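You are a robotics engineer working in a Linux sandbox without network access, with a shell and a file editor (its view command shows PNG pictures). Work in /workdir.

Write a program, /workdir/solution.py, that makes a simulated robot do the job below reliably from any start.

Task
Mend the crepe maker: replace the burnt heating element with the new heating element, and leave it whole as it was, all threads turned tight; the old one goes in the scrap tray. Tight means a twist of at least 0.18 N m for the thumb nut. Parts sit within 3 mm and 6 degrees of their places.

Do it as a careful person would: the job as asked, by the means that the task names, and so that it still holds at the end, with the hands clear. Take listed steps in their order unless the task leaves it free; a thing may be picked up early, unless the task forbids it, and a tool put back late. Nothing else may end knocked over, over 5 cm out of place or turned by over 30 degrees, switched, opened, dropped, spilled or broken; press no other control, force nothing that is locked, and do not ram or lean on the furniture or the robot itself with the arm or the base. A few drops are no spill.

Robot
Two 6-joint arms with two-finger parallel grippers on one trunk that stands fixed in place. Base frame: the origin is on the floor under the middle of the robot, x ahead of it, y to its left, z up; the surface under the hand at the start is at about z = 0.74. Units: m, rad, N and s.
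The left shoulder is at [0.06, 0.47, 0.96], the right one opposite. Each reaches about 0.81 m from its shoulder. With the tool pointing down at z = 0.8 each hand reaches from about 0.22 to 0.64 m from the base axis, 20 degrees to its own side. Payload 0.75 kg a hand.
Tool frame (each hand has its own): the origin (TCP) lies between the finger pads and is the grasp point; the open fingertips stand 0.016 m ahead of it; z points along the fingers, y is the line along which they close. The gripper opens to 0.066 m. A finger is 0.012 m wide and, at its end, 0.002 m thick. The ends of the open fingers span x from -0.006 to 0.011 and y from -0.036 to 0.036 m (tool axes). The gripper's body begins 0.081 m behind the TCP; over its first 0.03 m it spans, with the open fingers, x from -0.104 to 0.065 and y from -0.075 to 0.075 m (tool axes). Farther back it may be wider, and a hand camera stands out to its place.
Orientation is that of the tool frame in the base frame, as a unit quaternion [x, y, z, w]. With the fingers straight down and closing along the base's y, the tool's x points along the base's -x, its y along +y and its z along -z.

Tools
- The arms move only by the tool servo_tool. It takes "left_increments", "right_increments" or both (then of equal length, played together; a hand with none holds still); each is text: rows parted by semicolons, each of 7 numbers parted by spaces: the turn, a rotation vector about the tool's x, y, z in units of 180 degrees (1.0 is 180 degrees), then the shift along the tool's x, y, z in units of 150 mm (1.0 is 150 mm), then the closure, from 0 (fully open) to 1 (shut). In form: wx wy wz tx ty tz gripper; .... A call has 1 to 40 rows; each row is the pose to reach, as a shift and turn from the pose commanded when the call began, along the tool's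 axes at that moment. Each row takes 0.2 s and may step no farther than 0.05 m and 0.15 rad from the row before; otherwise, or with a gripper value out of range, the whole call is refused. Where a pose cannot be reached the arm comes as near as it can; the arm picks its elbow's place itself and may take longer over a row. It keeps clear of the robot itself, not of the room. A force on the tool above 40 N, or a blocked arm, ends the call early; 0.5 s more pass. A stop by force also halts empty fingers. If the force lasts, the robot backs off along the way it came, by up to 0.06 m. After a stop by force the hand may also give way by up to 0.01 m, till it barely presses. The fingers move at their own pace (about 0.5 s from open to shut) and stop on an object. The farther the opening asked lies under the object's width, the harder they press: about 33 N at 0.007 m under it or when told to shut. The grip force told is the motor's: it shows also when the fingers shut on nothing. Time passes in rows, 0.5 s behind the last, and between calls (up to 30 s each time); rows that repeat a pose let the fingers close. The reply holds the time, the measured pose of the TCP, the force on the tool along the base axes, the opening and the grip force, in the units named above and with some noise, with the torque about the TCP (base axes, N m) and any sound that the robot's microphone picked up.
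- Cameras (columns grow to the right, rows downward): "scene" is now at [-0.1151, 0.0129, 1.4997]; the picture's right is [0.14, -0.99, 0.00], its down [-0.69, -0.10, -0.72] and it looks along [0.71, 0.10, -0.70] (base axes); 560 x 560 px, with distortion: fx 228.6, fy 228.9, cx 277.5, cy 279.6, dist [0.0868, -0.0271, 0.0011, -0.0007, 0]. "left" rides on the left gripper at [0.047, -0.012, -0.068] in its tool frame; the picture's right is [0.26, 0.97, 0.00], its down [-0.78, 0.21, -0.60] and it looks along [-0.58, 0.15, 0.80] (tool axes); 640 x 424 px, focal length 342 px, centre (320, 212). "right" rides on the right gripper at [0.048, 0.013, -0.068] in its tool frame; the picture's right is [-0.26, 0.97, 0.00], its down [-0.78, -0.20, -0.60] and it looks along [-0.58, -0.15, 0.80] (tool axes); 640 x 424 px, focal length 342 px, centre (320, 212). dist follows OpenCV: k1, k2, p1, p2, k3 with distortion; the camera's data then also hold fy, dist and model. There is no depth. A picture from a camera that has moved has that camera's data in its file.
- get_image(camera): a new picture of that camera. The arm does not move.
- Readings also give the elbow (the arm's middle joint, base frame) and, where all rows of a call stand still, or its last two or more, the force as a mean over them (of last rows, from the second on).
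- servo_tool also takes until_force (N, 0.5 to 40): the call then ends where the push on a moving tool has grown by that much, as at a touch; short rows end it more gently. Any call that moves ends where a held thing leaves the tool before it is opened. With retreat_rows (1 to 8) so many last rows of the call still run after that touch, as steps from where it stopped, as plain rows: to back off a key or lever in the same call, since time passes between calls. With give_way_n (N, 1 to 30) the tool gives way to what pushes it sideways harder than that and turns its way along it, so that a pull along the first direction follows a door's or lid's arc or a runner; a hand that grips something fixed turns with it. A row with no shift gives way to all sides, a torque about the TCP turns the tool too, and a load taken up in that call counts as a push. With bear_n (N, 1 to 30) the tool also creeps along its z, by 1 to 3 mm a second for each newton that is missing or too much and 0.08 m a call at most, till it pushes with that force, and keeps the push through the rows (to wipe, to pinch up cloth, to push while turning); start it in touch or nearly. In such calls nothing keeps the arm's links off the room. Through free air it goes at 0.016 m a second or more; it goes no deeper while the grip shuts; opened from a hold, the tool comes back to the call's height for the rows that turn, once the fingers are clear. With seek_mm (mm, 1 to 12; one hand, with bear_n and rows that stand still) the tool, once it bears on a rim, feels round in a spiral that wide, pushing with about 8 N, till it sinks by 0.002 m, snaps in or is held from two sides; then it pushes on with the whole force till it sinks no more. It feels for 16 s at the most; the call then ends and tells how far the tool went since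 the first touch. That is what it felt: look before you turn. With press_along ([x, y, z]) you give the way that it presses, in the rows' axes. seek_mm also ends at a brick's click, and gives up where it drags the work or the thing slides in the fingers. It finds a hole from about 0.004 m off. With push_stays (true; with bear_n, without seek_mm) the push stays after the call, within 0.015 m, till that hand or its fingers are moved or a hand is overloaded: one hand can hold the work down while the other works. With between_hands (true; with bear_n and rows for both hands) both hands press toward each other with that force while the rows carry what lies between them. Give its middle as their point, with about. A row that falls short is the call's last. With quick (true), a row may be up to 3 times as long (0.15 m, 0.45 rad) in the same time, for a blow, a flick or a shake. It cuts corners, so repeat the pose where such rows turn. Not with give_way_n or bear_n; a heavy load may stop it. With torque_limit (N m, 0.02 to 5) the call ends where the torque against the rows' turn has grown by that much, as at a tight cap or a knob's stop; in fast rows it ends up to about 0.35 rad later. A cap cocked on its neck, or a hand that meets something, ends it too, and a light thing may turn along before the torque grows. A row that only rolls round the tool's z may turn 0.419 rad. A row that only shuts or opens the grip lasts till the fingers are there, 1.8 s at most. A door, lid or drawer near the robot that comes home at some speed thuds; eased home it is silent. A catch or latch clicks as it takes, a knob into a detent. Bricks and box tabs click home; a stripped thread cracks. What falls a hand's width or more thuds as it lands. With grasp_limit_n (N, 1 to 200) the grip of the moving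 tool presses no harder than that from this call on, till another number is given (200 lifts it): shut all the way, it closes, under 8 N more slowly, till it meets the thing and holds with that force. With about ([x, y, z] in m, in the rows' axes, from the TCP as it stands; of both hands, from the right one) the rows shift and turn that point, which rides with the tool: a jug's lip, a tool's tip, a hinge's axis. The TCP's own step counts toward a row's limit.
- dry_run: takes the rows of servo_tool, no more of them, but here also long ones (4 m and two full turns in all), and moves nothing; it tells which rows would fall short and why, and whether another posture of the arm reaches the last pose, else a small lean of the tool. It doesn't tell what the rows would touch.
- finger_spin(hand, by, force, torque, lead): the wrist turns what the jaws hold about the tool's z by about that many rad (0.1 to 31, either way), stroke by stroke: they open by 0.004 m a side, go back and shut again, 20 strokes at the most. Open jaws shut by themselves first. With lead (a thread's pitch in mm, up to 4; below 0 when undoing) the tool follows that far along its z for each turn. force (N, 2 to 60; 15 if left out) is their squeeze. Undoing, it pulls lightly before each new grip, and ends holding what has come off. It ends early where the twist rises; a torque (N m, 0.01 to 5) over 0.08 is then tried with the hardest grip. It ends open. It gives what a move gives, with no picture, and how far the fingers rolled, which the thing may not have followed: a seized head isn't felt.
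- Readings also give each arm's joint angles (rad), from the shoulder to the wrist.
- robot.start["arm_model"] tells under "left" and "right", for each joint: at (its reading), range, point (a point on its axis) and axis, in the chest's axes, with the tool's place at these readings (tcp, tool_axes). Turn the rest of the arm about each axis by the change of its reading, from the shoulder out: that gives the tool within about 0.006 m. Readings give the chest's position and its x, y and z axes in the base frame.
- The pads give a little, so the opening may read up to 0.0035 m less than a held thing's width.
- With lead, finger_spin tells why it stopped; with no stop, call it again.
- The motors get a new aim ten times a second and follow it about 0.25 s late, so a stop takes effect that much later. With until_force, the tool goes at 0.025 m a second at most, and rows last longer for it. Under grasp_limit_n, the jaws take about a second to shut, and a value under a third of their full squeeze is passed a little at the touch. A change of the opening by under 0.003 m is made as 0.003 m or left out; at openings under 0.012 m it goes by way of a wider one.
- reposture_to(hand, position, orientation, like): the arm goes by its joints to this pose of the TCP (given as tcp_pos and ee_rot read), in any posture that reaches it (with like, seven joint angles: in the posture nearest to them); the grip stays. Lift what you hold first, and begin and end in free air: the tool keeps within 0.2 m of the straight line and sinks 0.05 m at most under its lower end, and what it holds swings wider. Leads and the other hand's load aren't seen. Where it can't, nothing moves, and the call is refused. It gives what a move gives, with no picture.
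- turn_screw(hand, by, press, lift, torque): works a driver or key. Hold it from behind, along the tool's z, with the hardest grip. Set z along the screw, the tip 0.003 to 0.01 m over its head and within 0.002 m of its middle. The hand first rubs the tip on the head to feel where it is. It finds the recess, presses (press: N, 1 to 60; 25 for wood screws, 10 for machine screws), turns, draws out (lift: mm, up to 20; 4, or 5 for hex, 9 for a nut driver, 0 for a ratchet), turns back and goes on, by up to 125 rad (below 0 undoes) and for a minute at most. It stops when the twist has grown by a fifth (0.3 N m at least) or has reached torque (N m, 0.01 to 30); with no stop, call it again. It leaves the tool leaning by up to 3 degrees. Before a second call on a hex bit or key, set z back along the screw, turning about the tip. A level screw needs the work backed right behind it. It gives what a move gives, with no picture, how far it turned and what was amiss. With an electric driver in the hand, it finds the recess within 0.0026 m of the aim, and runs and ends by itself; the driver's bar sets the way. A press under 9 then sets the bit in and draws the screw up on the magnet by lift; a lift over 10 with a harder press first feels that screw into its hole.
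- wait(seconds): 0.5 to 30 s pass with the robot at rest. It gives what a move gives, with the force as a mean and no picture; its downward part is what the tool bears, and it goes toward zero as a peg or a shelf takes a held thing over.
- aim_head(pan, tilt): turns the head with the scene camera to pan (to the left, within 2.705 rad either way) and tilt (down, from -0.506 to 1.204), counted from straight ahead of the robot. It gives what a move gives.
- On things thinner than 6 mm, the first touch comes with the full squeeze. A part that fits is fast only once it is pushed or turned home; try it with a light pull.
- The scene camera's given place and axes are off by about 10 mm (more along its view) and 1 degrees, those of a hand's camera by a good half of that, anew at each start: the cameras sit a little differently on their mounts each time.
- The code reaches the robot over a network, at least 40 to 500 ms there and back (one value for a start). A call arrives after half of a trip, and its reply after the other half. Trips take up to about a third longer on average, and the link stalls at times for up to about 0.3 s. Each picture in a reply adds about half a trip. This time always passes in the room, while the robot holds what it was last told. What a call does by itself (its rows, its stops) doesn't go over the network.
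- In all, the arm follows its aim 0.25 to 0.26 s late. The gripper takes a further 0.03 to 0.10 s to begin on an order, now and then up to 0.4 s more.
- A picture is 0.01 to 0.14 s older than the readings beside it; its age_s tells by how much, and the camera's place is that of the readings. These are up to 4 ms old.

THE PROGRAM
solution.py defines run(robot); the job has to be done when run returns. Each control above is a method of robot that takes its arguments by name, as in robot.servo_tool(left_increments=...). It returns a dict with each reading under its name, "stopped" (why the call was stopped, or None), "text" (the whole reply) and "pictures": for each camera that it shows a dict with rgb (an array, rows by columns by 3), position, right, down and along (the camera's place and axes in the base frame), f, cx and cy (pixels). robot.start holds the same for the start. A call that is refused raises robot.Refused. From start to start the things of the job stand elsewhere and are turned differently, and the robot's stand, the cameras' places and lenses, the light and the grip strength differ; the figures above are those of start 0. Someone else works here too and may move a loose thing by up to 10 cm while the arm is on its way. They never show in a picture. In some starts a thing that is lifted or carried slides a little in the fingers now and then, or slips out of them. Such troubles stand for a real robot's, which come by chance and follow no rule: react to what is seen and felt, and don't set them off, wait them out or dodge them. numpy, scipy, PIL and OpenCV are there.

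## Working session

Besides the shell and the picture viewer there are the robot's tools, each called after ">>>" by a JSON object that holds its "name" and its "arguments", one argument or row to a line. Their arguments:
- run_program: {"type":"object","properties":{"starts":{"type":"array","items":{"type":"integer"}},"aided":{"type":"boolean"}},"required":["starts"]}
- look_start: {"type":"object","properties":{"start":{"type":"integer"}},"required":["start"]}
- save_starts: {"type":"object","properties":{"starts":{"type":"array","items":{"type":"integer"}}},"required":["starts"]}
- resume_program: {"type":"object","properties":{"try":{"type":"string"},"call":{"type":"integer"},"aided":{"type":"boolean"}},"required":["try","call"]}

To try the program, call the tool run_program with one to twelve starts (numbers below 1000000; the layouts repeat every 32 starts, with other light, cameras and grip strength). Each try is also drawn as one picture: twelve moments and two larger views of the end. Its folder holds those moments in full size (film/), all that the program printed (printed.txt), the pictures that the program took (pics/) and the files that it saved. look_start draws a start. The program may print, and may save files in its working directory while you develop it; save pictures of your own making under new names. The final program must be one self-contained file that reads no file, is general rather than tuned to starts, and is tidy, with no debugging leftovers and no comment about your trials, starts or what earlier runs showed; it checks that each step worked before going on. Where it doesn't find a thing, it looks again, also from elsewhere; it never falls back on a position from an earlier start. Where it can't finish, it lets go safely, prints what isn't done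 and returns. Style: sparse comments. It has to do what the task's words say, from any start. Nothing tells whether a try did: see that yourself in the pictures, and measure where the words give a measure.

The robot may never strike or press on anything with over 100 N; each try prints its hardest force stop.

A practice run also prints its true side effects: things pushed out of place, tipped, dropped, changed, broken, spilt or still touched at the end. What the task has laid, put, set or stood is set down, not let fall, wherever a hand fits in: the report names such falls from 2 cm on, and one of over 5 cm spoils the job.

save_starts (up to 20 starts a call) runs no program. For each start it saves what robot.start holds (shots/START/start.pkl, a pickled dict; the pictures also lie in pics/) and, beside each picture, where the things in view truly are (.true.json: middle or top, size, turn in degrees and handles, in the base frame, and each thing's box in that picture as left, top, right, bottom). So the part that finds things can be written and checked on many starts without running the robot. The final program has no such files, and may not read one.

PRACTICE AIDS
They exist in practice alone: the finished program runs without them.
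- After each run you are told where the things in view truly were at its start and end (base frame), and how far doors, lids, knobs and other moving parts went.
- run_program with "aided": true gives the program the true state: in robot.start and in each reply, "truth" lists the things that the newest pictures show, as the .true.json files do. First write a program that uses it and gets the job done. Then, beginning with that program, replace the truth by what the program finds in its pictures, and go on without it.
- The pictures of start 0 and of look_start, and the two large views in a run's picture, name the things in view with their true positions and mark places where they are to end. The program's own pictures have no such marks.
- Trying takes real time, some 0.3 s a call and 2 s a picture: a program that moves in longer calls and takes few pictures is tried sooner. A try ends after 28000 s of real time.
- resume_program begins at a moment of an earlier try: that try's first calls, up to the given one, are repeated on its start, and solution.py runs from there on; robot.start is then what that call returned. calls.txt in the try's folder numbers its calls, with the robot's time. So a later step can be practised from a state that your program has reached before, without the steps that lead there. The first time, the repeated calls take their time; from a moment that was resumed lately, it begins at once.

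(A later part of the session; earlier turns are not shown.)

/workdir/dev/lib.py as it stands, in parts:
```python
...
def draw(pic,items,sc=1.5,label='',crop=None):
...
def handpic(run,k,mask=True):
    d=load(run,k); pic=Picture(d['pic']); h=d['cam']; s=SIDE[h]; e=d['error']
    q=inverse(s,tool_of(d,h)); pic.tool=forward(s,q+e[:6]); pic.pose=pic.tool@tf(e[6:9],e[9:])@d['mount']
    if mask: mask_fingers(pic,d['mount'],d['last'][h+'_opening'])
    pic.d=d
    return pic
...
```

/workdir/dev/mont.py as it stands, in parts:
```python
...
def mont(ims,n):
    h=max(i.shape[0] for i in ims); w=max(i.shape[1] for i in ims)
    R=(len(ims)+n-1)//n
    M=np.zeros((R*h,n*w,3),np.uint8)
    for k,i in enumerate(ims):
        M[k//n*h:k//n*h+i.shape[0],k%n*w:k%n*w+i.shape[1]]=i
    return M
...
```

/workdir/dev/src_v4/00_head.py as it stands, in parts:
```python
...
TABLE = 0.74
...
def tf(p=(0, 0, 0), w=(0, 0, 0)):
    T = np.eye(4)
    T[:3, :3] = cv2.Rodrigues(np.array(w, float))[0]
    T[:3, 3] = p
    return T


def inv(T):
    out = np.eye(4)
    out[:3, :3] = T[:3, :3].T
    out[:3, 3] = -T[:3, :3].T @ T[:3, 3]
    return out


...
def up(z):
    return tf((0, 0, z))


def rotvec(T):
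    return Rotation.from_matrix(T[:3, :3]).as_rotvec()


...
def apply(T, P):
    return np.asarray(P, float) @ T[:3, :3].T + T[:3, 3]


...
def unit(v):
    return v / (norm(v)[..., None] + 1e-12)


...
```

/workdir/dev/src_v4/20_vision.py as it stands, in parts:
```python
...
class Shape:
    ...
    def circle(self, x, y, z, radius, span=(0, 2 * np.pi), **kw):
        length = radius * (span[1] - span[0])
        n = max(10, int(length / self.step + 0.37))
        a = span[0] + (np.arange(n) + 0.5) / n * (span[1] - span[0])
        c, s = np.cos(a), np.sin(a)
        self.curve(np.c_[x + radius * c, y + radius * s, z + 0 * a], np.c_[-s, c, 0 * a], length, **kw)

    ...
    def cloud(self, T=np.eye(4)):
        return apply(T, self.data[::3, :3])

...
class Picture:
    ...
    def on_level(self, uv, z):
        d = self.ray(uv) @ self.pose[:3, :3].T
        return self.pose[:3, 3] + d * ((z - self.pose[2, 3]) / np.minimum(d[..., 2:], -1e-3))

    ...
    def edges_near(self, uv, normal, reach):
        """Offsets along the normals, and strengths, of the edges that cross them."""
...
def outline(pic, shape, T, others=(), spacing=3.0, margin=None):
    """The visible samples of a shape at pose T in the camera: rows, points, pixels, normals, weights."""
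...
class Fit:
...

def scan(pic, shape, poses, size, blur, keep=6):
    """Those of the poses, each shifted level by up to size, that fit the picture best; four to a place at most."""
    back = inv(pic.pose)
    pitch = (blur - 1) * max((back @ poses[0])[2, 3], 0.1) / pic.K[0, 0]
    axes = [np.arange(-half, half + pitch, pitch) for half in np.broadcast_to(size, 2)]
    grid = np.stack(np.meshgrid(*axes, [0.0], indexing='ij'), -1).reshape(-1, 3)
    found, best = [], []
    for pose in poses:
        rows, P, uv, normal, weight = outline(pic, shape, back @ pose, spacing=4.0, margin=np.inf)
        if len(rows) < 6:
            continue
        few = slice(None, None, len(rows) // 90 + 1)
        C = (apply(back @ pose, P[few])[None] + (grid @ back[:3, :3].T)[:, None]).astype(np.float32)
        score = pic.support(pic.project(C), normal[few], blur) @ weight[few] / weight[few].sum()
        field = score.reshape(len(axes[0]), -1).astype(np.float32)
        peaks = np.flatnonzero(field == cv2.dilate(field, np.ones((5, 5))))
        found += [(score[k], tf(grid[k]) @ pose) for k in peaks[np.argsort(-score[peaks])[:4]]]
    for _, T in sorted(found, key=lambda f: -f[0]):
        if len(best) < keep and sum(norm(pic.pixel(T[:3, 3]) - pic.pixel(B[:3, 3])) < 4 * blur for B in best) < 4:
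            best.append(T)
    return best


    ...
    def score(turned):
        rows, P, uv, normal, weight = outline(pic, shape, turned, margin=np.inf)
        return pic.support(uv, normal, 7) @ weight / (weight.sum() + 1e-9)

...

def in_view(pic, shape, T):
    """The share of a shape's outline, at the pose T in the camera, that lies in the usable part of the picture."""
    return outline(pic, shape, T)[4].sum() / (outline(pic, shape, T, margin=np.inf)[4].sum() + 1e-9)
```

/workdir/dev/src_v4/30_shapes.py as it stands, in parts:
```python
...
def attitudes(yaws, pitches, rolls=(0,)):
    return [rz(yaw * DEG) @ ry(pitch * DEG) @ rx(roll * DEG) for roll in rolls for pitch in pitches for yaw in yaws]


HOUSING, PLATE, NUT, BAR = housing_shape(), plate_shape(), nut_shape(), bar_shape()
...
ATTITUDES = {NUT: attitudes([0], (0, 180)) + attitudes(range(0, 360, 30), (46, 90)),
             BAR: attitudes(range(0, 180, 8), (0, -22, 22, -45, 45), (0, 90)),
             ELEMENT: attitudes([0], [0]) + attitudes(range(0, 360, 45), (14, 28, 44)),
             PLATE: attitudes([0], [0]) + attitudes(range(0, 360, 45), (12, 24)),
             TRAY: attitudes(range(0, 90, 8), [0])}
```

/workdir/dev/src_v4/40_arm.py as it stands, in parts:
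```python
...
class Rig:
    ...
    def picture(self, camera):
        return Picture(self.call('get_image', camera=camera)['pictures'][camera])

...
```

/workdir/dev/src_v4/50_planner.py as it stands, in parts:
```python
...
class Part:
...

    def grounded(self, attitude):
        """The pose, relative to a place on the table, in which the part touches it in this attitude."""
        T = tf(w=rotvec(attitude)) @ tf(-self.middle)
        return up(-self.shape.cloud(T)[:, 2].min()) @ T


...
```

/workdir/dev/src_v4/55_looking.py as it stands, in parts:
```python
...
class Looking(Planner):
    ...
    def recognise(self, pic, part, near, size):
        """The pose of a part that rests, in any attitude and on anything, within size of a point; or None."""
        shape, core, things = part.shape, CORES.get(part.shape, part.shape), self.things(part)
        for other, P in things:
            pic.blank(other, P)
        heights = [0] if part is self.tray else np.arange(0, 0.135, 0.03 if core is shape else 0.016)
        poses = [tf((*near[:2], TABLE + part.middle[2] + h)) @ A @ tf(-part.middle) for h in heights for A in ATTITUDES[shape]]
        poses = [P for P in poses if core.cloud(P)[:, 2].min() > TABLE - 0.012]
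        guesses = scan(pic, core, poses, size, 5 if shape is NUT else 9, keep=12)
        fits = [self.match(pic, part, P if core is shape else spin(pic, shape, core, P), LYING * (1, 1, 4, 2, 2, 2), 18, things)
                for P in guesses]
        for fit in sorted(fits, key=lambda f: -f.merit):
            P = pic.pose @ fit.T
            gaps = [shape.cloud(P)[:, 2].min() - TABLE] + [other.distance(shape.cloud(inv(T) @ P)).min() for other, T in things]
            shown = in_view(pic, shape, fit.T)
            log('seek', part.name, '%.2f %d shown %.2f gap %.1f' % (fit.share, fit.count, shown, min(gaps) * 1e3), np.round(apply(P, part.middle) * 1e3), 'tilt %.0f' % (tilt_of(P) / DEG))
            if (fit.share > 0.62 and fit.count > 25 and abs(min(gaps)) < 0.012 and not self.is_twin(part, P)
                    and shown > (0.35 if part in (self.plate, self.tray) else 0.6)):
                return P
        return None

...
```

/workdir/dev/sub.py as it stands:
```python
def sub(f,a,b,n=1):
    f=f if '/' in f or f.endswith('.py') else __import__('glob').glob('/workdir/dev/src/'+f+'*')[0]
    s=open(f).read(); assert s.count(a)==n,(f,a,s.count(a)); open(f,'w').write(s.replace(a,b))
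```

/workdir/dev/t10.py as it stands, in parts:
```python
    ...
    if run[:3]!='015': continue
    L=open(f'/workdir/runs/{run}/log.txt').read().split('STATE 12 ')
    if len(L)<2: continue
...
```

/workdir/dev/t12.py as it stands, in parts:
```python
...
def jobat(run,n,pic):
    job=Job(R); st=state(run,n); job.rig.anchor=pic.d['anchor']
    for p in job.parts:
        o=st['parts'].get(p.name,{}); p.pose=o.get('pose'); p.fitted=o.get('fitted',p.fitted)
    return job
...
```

View /workdir/pics/a.png

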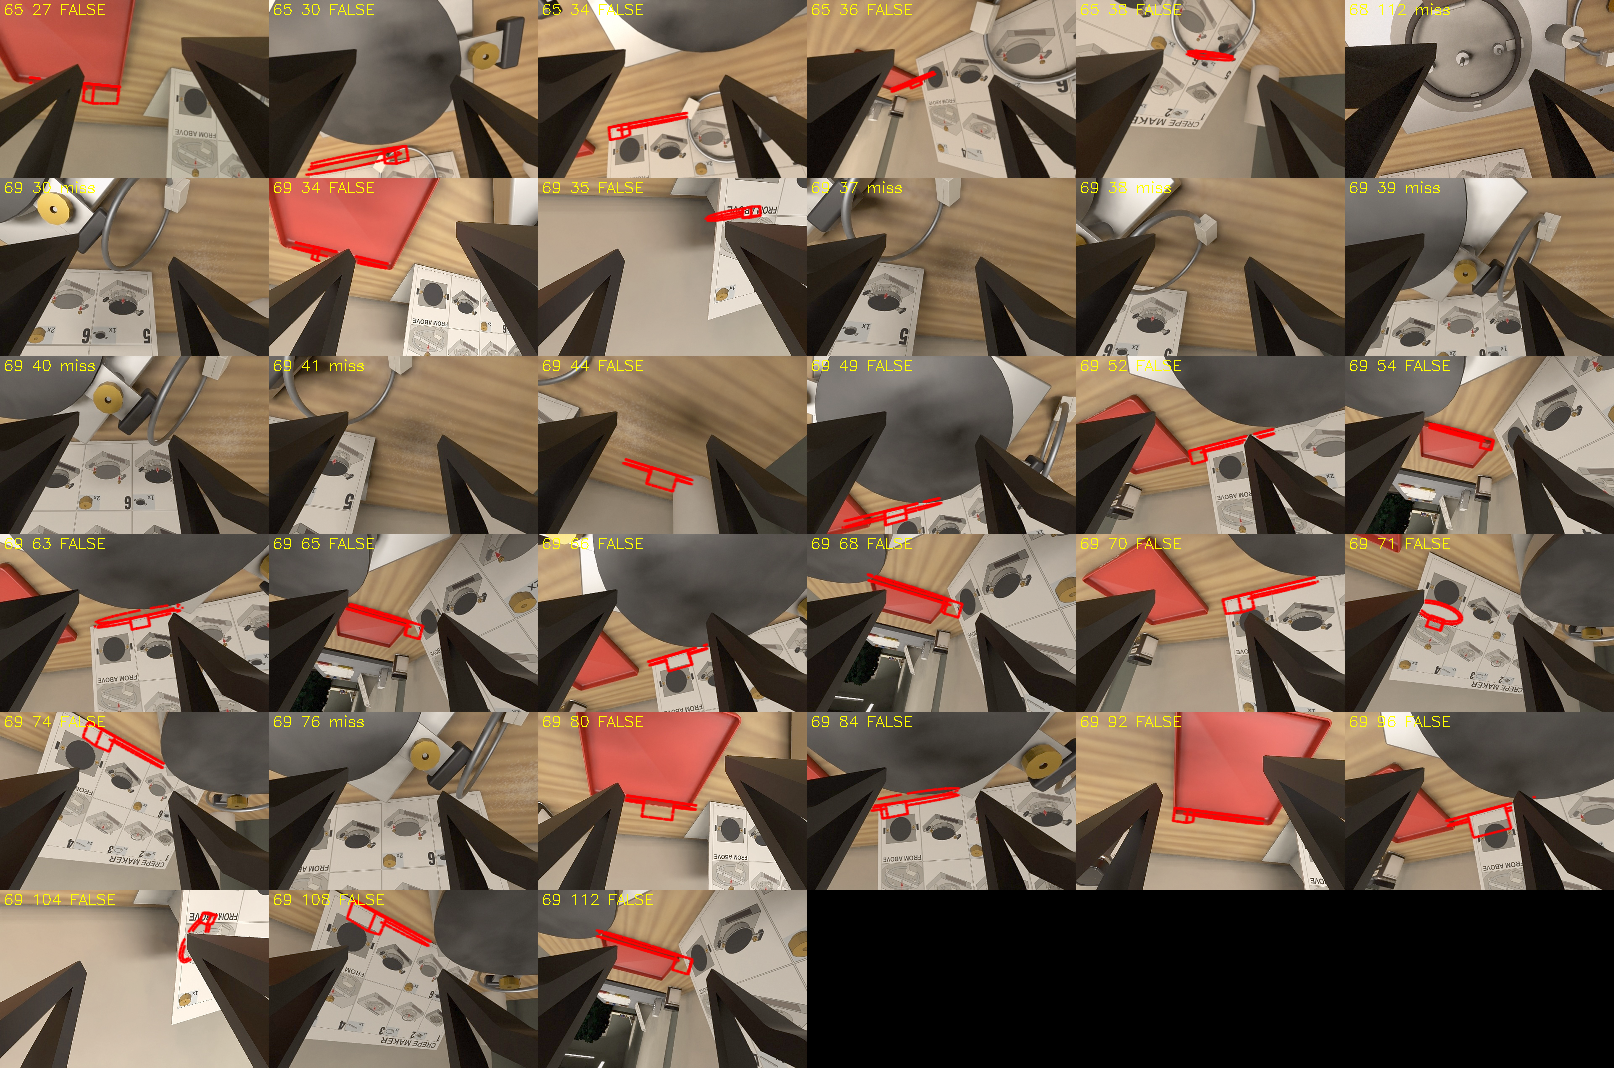

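```bash
cd /workdir/dev; cat > /tmp/e.py <<'E'
from sub import sub
sub('20','''def scan(pic, shape, poses, size, blur, keep=6):
    """Those of the poses, each shifted level by up to size, that fit the picture best; four to a place at most."""''','''def scan(pic, shape, poses, size, blur, keep=6, face_on=0.0):
    """Those of the poses, each shifted level by up to size, that fit the picture best; four to a place at most.
    face_on is the least cosine between a pose's z axis and the line of sight."""''')
sub('20','''        field = score.reshape(len(axes[0]), -1).astype(np.float32)
''','''        score *= np.abs(unit(C.mean(1)) @ (back @ pose)[:3, 2]) >= face_on
        field = score.reshape(len(axes[0]), -1).astype(np.float32)
''')
sub('20','''def in_view(pic, shape, T):
    """The share of a shape's outline, at the pose T in the camera, that lies in the usable part of the picture."""
    return outline(pic, shape, T)[4].sum() / (outline(pic, shape, T, margin=np.inf)[4].sum() + 1e-9)''','''def in_view(pic, shape, T, others):
    """The share of a shape's outline that shows in the usable part of the picture."""
    back = inv(pic.pose)
    shown = outline(pic, shape, back @ T, [(other, back @ P) for other, P in others])[4]
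    return shown.sum() / (outline(pic, shape, back @ T, margin=np.inf)[4].sum() + 1e-9)''')
sub('30','''ELEMENT: attitudes([0], [0]) + attitudes(range(0, 360, 45), (14, 28, 44)),''','''ELEMENT: [A for k in range(6) for A in attitudes(np.linspace(0, 360, 5 * k + 2)[1:], [13 * k])],''')
sub('55','''        heights = [0] if part is self.tray else np.arange(0, 0.135, 0.03 if core is shape else 0.016)
        poses = [tf((*near[:2], TABLE + part.middle[2] + h)) @ A @ tf(-part.middle) for h in heights for A in ATTITUDES[shape]]
        poses = [P for P in poses if core.cloud(P)[:, 2].min() > TABLE - 0.012]
        guesses = scan(pic, core, poses, size, 5 if shape is NUT else 9, keep=12)
''','''        heights = [0] if part is self.tray else np.arange(0, 0.125, 0.03 if core is shape else 0.015)
        poses = [tf((*near[:2], TABLE + h)) @ part.grounded(A, core) for h in heights for A in ATTITUDES[shape]]
        poses = [P for P in poses if apply(P, part.middle)[2] < TABLE + 0.16]
        guesses = scan(pic, core, poses, size, 5 if shape is NUT else 9, 12, 0.0 if core is shape else 0.35)
''')
sub('55','''shown = in_view(pic, shape, fit.T)''','''shown = in_view(pic, shape, P, things)''')
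sub('50','''    def grounded(self, attitude):
        """The pose, relative to a place on the table, in which the part touches it in this attitude."""
        T = tf(w=rotvec(attitude)) @ tf(-self.middle)
        return up(-self.shape.cloud(T)[:, 2].min()) @ T''','''    def grounded(self, attitude, core=None):
        """The pose, relative to a place on the table, in which the part (or its core) touches it in this attitude."""
        T = tf(w=rotvec(attitude)) @ tf(-self.middle)
        return up(-(core or self.shape).cloud(T)[:, 2].min()) @ T''')
E
python3 - < /tmp/e.py; OMP_NUM_THREADS=1 timeout 560 python3 t14.py miss FALSE | grep -v "new -- " | tail -100
```

```text
016_start65 14 new ok 9.0s err 3 tilt 2 true tilt 0 px [293. 112.]
016_start65 15 new ok 8.7s err 4 tilt 1 true tilt 0 px [318. 116.]
016_start65 20 new ok 8.7s err 4 tilt 2 true tilt 0 px [329. 120.]
016_start65 21 new ok 9.3s err 3 tilt 2 true tilt 0 px [323. 120.]
016_start65 29 new ok 8.7s err 8 tilt 46 true tilt 47 px [250. 352.]
016_start65 31 new ok 5.3s err 5 tilt 37 true tilt 47 px [268. 218.]
016_start65 35 new ok 6.5s err 4 tilt 44 true tilt 47 px [448. 192.]
016_start65 37 new ok 7.5s err 11 tilt 48 true tilt 47 px [197. 209.]
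016_start68 14 new ok 8.4s err 10 tilt 0 true tilt 0 px [335. 116.]
016_start68 15 new ok 9.0s err 9 tilt 0 true tilt 0 px [338. 127.]
016_start68 18 new ok 8.4s err 7 tilt 0 true tilt 0 px [345. 125.]
016_start68 19 new ok 9.2s err 8 tilt 0 true tilt 0 px [335. 133.]
016_start68 112 burnt ok 8.1s err 17 tilt 4 true tilt 5 px [283. 119.]
016_start68 113 burnt ok 6.7s err 5 tilt 5 true tilt 5 px [328. 117.]
016_start70 14 new ok 8.3s err 13 tilt 0 true tilt 0 px [348. 133.]
016_start70 15 new ok 9.1s err 12 tilt 1 true tilt 0 px [342. 112.]
016_start70 24 new ok 8.3s err 8 tilt 0 true tilt 0 px [331. 127.]
016_start70 25 new ok 8.2s err 6 tilt 0 true tilt 0 px [315. 118.]
016_start70 94 burnt ok 8.0s err 6 tilt 0 true tilt 0 px [335. 136.]
016_start70 95 burnt ok 8.2s err 6 tilt 0 true tilt 0 px [328. 114.]
016_start69 11 new ok 8.2s err 6 tilt 0 true tilt 0 px [332. 139.]
016_start69 12 new ok 8.7s err 8 tilt 2 true tilt 0 px [318. 122.]
016_start69 18 new miss 8.7s  true tilt 0 px [245.  43.]
       seek new element 0.54 259 shown 0.81 gap 2.2 [502. -17. 815.] tilt 65
       seek new element 0.52 265 shown 0.73 gap 0.8 [ 362. -147.  744.] tilt 3
       seek new element 0.52 254 shown 0.73 gap -3.2 [ 365. -143.  740.] tilt 1
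016_start69 20 new ok 9.1s err 6 tilt 1 true tilt 0 px [328. 137.]
016_start69 21 new ok 9.3s err 7 tilt 0 true tilt 0 px [320. 112.]
016_start69 30 new ok 8.1s err 12 tilt 53 true tilt 52 px [345. 129.]
016_start69 34 new FALSE 7.7s err 354 tilt 47 true tilt 52 px [721. 265.]
       seek new element 0.65 251 shown 1.00 gap 10.6 [723.  63. 803.] tilt 47
016_start69 37 new miss 8.0s  true tilt 52 px [241. 102.]
       seek new element 0.89 345 shown 0.49 gap 4.9 [561. 381. 807.] tilt 51
       seek new element 0.70 181 shown 0.33 gap -17.1 [563. 359. 789.] tilt 40
       seek new element 0.69 184 shown 0.35 gap -15.4 [564. 359. 788.] tilt 41
016_start69 38 new ok 8.1s err 13 tilt 52 true tilt 52 px [226. 203.]
016_start69 39 new miss 8.0s  true tilt 52 px [430. 210.]
       seek new element 0.52 193 shown 0.87 gap 1.6 [658. 306. 795.] tilt 38
       seek new element 0.46 184 shown 0.66 gap -26.6 [619. 260. 808.] tilt 49
       seek new element 0.44 149 shown 0.73 gap -16.8 [655. 189. 804.] tilt 64
016_start69 40 new miss 7.0s  true tilt 52 px [437. 119.]
       seek new element 0.49 206 shown 1.00 gap 0.4 [708. 288. 776.] tilt 23
       seek new element 0.44 173 shown 0.75 gap 13.5 [703. 193. 835.] tilt 63
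       seek new element 0.44 182 shown 1.00 gap 6.2 [715. 273. 767.] tilt 11
016_start69 41 new miss 7.6s  true tilt 52 px [209.  74.]
       seek new element 0.52 251 shown 0.74 gap 48.1 [714. 396. 856.] tilt 72
       seek new element 0.50 209 shown 0.53 gap -23.9 [558. 360. 776.] tilt 24
       seek new element 0.49 201 shown 0.53 gap -15.7 [563. 360. 779.] tilt 14
016_start69 65 new FALSE 5.2s err 424 tilt 68 true tilt 52 px [ 1561. -4679.]
       seek new element 0.68 150 shown 0.61 gap -11.1 [748.  -3. 796.] tilt 68
016_start69 67 new FALSE 3.0s err 294 tilt 22 true tilt 52 px [636. 167.]
       seek new element 0.66 169 shown 1.00 gap 51.3 [1013.  126.  830.] tilt 32
       seek new element 0.65 160 shown 0.97 gap 16.1 [969. 112. 827.] tilt 51
       seek new element 0.63 149 shown 0.98 gap -7.4 [861. 353. 759.] tilt 22
016_start69 70 new FALSE 4.7s err 389 tilt 65 true tilt 52 px [1785. -318.]
       seek new element 0.68 158 shown 0.64 gap -6.7 [771.  41. 806.] tilt 65
016_start69 76 new miss 7.0s  true tilt 52 px [528. 104.]
       seek new element 0.50 196 shown 0.96 gap -7.7 [701. 185. 764.] tilt 24
       seek new element 0.50 245 shown 0.92 gap 40.7 [743. 172. 837.] tilt 11
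       seek new element 0.45 186 shown 0.89 gap 2.9 [735. 134. 825.] tilt 65
016_start69 104 new FALSE 2.8s err 486 tilt 71 true tilt 52 px [1248. -228.]
       seek new element 0.64 134 shown 0.87 gap 6.6 [1040.  220.  815.] tilt 71
Counter({'--': 40, 'ok': 26, 'miss': 6, 'FALSE': 5})
```

View /workdir/pics/a.png

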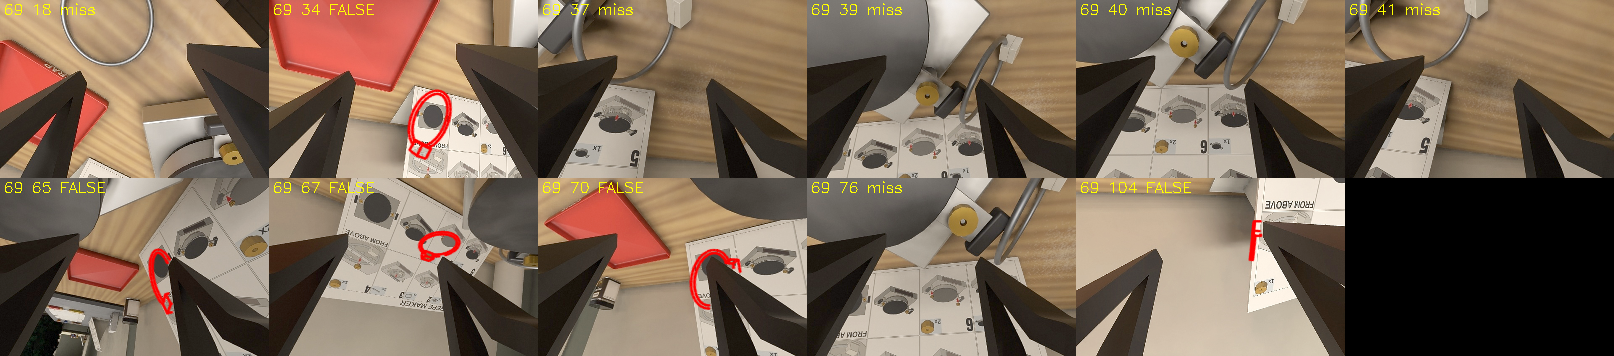

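```bash
cd /workdir/dev; for r in ../runs/016_start6[58] ../runs/016_start70; do awk '/ pic /{p=$3} /^seek/{l=$0; L[p]=l} /^found/{print FILENAME, q, L[q], "|", p, L[p]} / pic /{if (p!=r) {q=r; r=p}}' $r/log.txt | sed 's/..\/runs\///; s/\/log.txt//; s/seek //g; s/  */ /g' | cut -c1-220; done
```

```text
016_start65 14 new element 0.87 537 shown 0.96 gap -0.7 [ 422. -219. 742.] tilt 2 | 15 new element 0.65 351 shown 0.84 gap 0.5 [ 421. -219. 744.] tilt 2
016_start65 20 new element 0.92 501 shown 0.89 gap -1.3 [407. -43. 742.] tilt 2 | 21 new element 0.69 406 shown 0.89 gap 2.4 [409. -44. 745.] tilt 2
016_start65 37 new element 0.63 261 shown 0.77 gap -8.0 [707. 176. 791.] tilt 56 | 38 new element 0.63 266 shown 0.74 gap 3.7 [722. 188. 791.] tilt 41
016_start68 14 new element 0.96 562 shown 0.98 gap 0.7 [ 381. -236. 744.] tilt 0 | 15 new element 0.96 585 shown 0.97 gap -0.7 [ 379. -237. 743.] tilt 0
016_start68 18 new element 0.94 525 shown 0.93 gap -0.9 [ 370. -228. 743.] tilt 0 | 19 new element 0.97 605 shown 0.99 gap -0.6 [ 371. -228. 744.] tilt 0
016_start68 70 inner thumb nut 0.95 87 shown 0.88 gap -4.7 [398. 230. 807.] tilt 0 | 71 inner thumb nut 0.89 95 shown 0.97 gap 0.3 [397. 230. 806.] tilt 178
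016_start68 75 inner thumb nut 0.89 79 shown 1.00 gap 0.7 [608. 428. 747.] tilt 179 | 76 inner thumb nut 0.93 143 shown 1.00 gap 1.2 [607. 428. 747.] tilt 179
016_start68 80 inner thumb nut 0.94 61 shown 1.00 gap -0.5 [583. 548. 753.] tilt 89 | 81 inner thumb nut 0.95 107 shown 1.00 gap 3.2 [583. 547. 757.] tilt 89
016_start68 85 inner thumb nut 0.99 67 shown 1.00 gap -0.0 [639. 578. 752.] tilt 0 | 86 inner thumb nut 0.98 107 shown 1.00 gap 2.0 [638. 579. 754.] tilt 0
016_start68 89 inner thumb nut 0.88 59 shown 1.00 gap -1.2 [562. 594. 753.] tilt 96 | 90 inner thumb nut 0.85 93 shown 1.00 gap 1.0 [562. 596. 755.] tilt 95
016_start68 94 inner thumb nut 0.96 64 shown 1.00 gap -0.0 [550. 594. 754.] tilt 90 | 95 inner thumb nut 0.88 116 shown 1.00 gap 1.9 [551. 595. 756.] tilt 90
016_start68 99 inner thumb nut 1.00 68 shown 1.00 gap 0.8 [596. 607. 753.] tilt 0 | 100 inner thumb nut 0.97 111 shown 1.00 gap 1.6 [596. 608. 754.] tilt 0
016_start68 103 clamp bar 0.99 270 shown 0.70 gap 0.1 [534. 318. 806.] tilt 1 | 104 clamp bar 0.94 213 shown 0.94 gap -2.1 [534. 320. 805.] tilt 2
016_start68 112 burnt element 0.82 416 shown 0.67 gap 7.9 [437. 233. 814.] tilt 5 | 113 burnt element 0.97 534 shown 0.77 gap 10.3 [436. 232. 817.] tilt 5
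016_start68 133 clamp bar 1.00 246 shown 0.95 gap -7.6 [598. 433. 743.] tilt 13 | 134 clamp bar 1.00 265 shown 0.99 gap 1.6 [596. 432. 747.] tilt 1
016_start68 150 inner thumb nut 0.99 67 shown 1.00 gap 0.1 [597. 623. 754.] tilt 90 | 151 inner thumb nut 0.86 111 shown 1.00 gap 2.5 [597. 622. 756.] tilt 89
016_start68 155 inner thumb nut 0.97 65 shown 1.00 gap 0.3 [592. 464. 754.] tilt 89 | 156 inner thumb nut 0.93 120 shown 1.00 gap 2.2 [593. 464. 756.] tilt 90
016_start68 160 inner thumb nut 0.97 66 shown 1.00 gap 1.1 [651. 490. 753.] tilt 0 | 161 inner thumb nut 0.98 110 shown 1.00 gap 2.6 [651. 489. 755.] tilt 0
016_start68 247 | 248 scrap tray 0.94 221 shown 0.68 gap -6.8 [ 657. -273. 746.] tilt 1
016_start68 252 | 253 scrap tray 0.88 293 shown 0.96 gap -6.7 [ 657. -274. 746.] tilt 1
016_start68 257 | 258 scrap tray 0.98 289 shown 0.86 gap -7.2 [ 658. -274. 745.] tilt 1
016_start70 14 new element 0.95 570 shown 1.00 gap -0.7 [ 432. -411. 743.] tilt 0 | 15 new element 0.86 503 shown 0.93 gap -3.6 [ 431. -410. 740.] tilt 3
016_start70 24 new element 0.95 549 shown 0.99 gap 2.8 [488. 464. 747.] tilt 0 | 25 new element 0.87 417 shown 0.84 gap -0.5 [489. 465. 743.] tilt 0
016_start70 35 left thumb nut 0.99 72 shown 1.00 gap 10.1 [592. 395. 764.] tilt 90 | 36 left thumb nut 1.00 104 shown 1.00 gap 4.2 [594. 396. 758.] tilt 89
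016_start70 40 left thumb nut 0.99 67 shown 1.00 gap 0.3 [626. 549. 754.] tilt 90 | 41 left thumb nut 0.93 107 shown 1.00 gap 4.2 [624. 546. 758.] tilt 89
016_start70 45 left thumb nut 0.99 69 shown 1.00 gap -0.8 [621. 550. 751.] tilt 0 | 46 left thumb nut 0.98 113 shown 1.00 gap 2.4 [621. 549. 755.] tilt 0
016_start70 86 clamp bar 0.79 179 shown 0.83 gap -8.8 [425. 277. 805.] tilt 13 | 87 clamp bar 0.99 263 shown 0.88 gap -2.7 [418. 269. 813.] tilt 9
016_start70 94 burnt element 0.99 611 shown 1.00 gap 4.7 [611. 590. 748.] tilt 0 | 95 burnt element 0.97 580 shown 0.96 gap 4.0 [612. 589. 748.] tilt 0
016_start70 125 clamp bar 0.97 264 shown 0.80 gap -0.2 [446. 225. 819.] tilt 1 | 126 clamp bar 1.00 249 shown 0.89 gap -2.4 [446. 225. 817.] tilt 7
016_start70 202 right thumb nut 0.94 103 shown 0.96 gap 1.9 [461. 135. 868.] tilt 0 | 203 right thumb nut 0.98 113 shown 1.00 gap 3.0 [461. 134. 869.] tilt 0
016_start70 221 | 222 scrap tray 0.88 278 shown 0.95 gap -9.4 [ 663. -270. 746.] tilt 2
016_start70 226 | 227 scrap tray 0.95 313 shown 0.96 gap -7.0 [ 663. -269. 744.] tilt 0
016_start70 233 | 234 scrap tray 0.95 309 shown 0.94 gap -6.1 [ 663. -268. 745.] tilt 0
```

```bash
cd /workdir/dev; cat > /tmp/q.py <<'E'
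from t12 import *
ims=[]
for run,k in (('016_start65',15),('016_start65',21),('016_start65',35),('016_start65',37)):
    pic=handpic(run,k); job=jobat(run,2,pic); part=job.new; L=[]; lib.log=lambda *a:L.append(a)
    P=job.recognise(pic,part,pic.on_level(np.array([320,212-85.]),TABLE),0.13); print(L[-1])
    pic=handpic(run,k); T=inv(pic.pose)@P
    im=draw(pic,[],1.3); rows,Pp,uv,normal,w=outline(pic,part.shape,T); off,st=pic.edges_near(uv,normal,2)
    good=((st>.2)&(np.abs(off)<1.3)).any(1)
    for u,g in zip(uv,good): cv2.circle(im,tuple(np.round((u+.5)*1.3-.5).astype(int)),1,(0,255,0) if g else (0,0,255),-1)
    ims.append(im)
cv2.imwrite('/workdir/pics/a.png',mont(ims,2))
E
python3 - < /tmp/q.py
```

```text
('seek', 'new element', '0.97 523 shown 0.84 gap -2.2', array([ 424., -218.,  741.]), 'tilt 1')
('seek', 'new element', '0.93 548 shown 0.90 gap -1.9', array([407., -42., 742.]), 'tilt 2')
('seek', 'new element', '0.76 353 shown 0.86 gap -1.5', array([703., 179., 795.]), 'tilt 44')
('seek', 'new element', '0.81 337 shown 0.73 gap 4.6', array([698., 177., 798.]), 'tilt 48')
```

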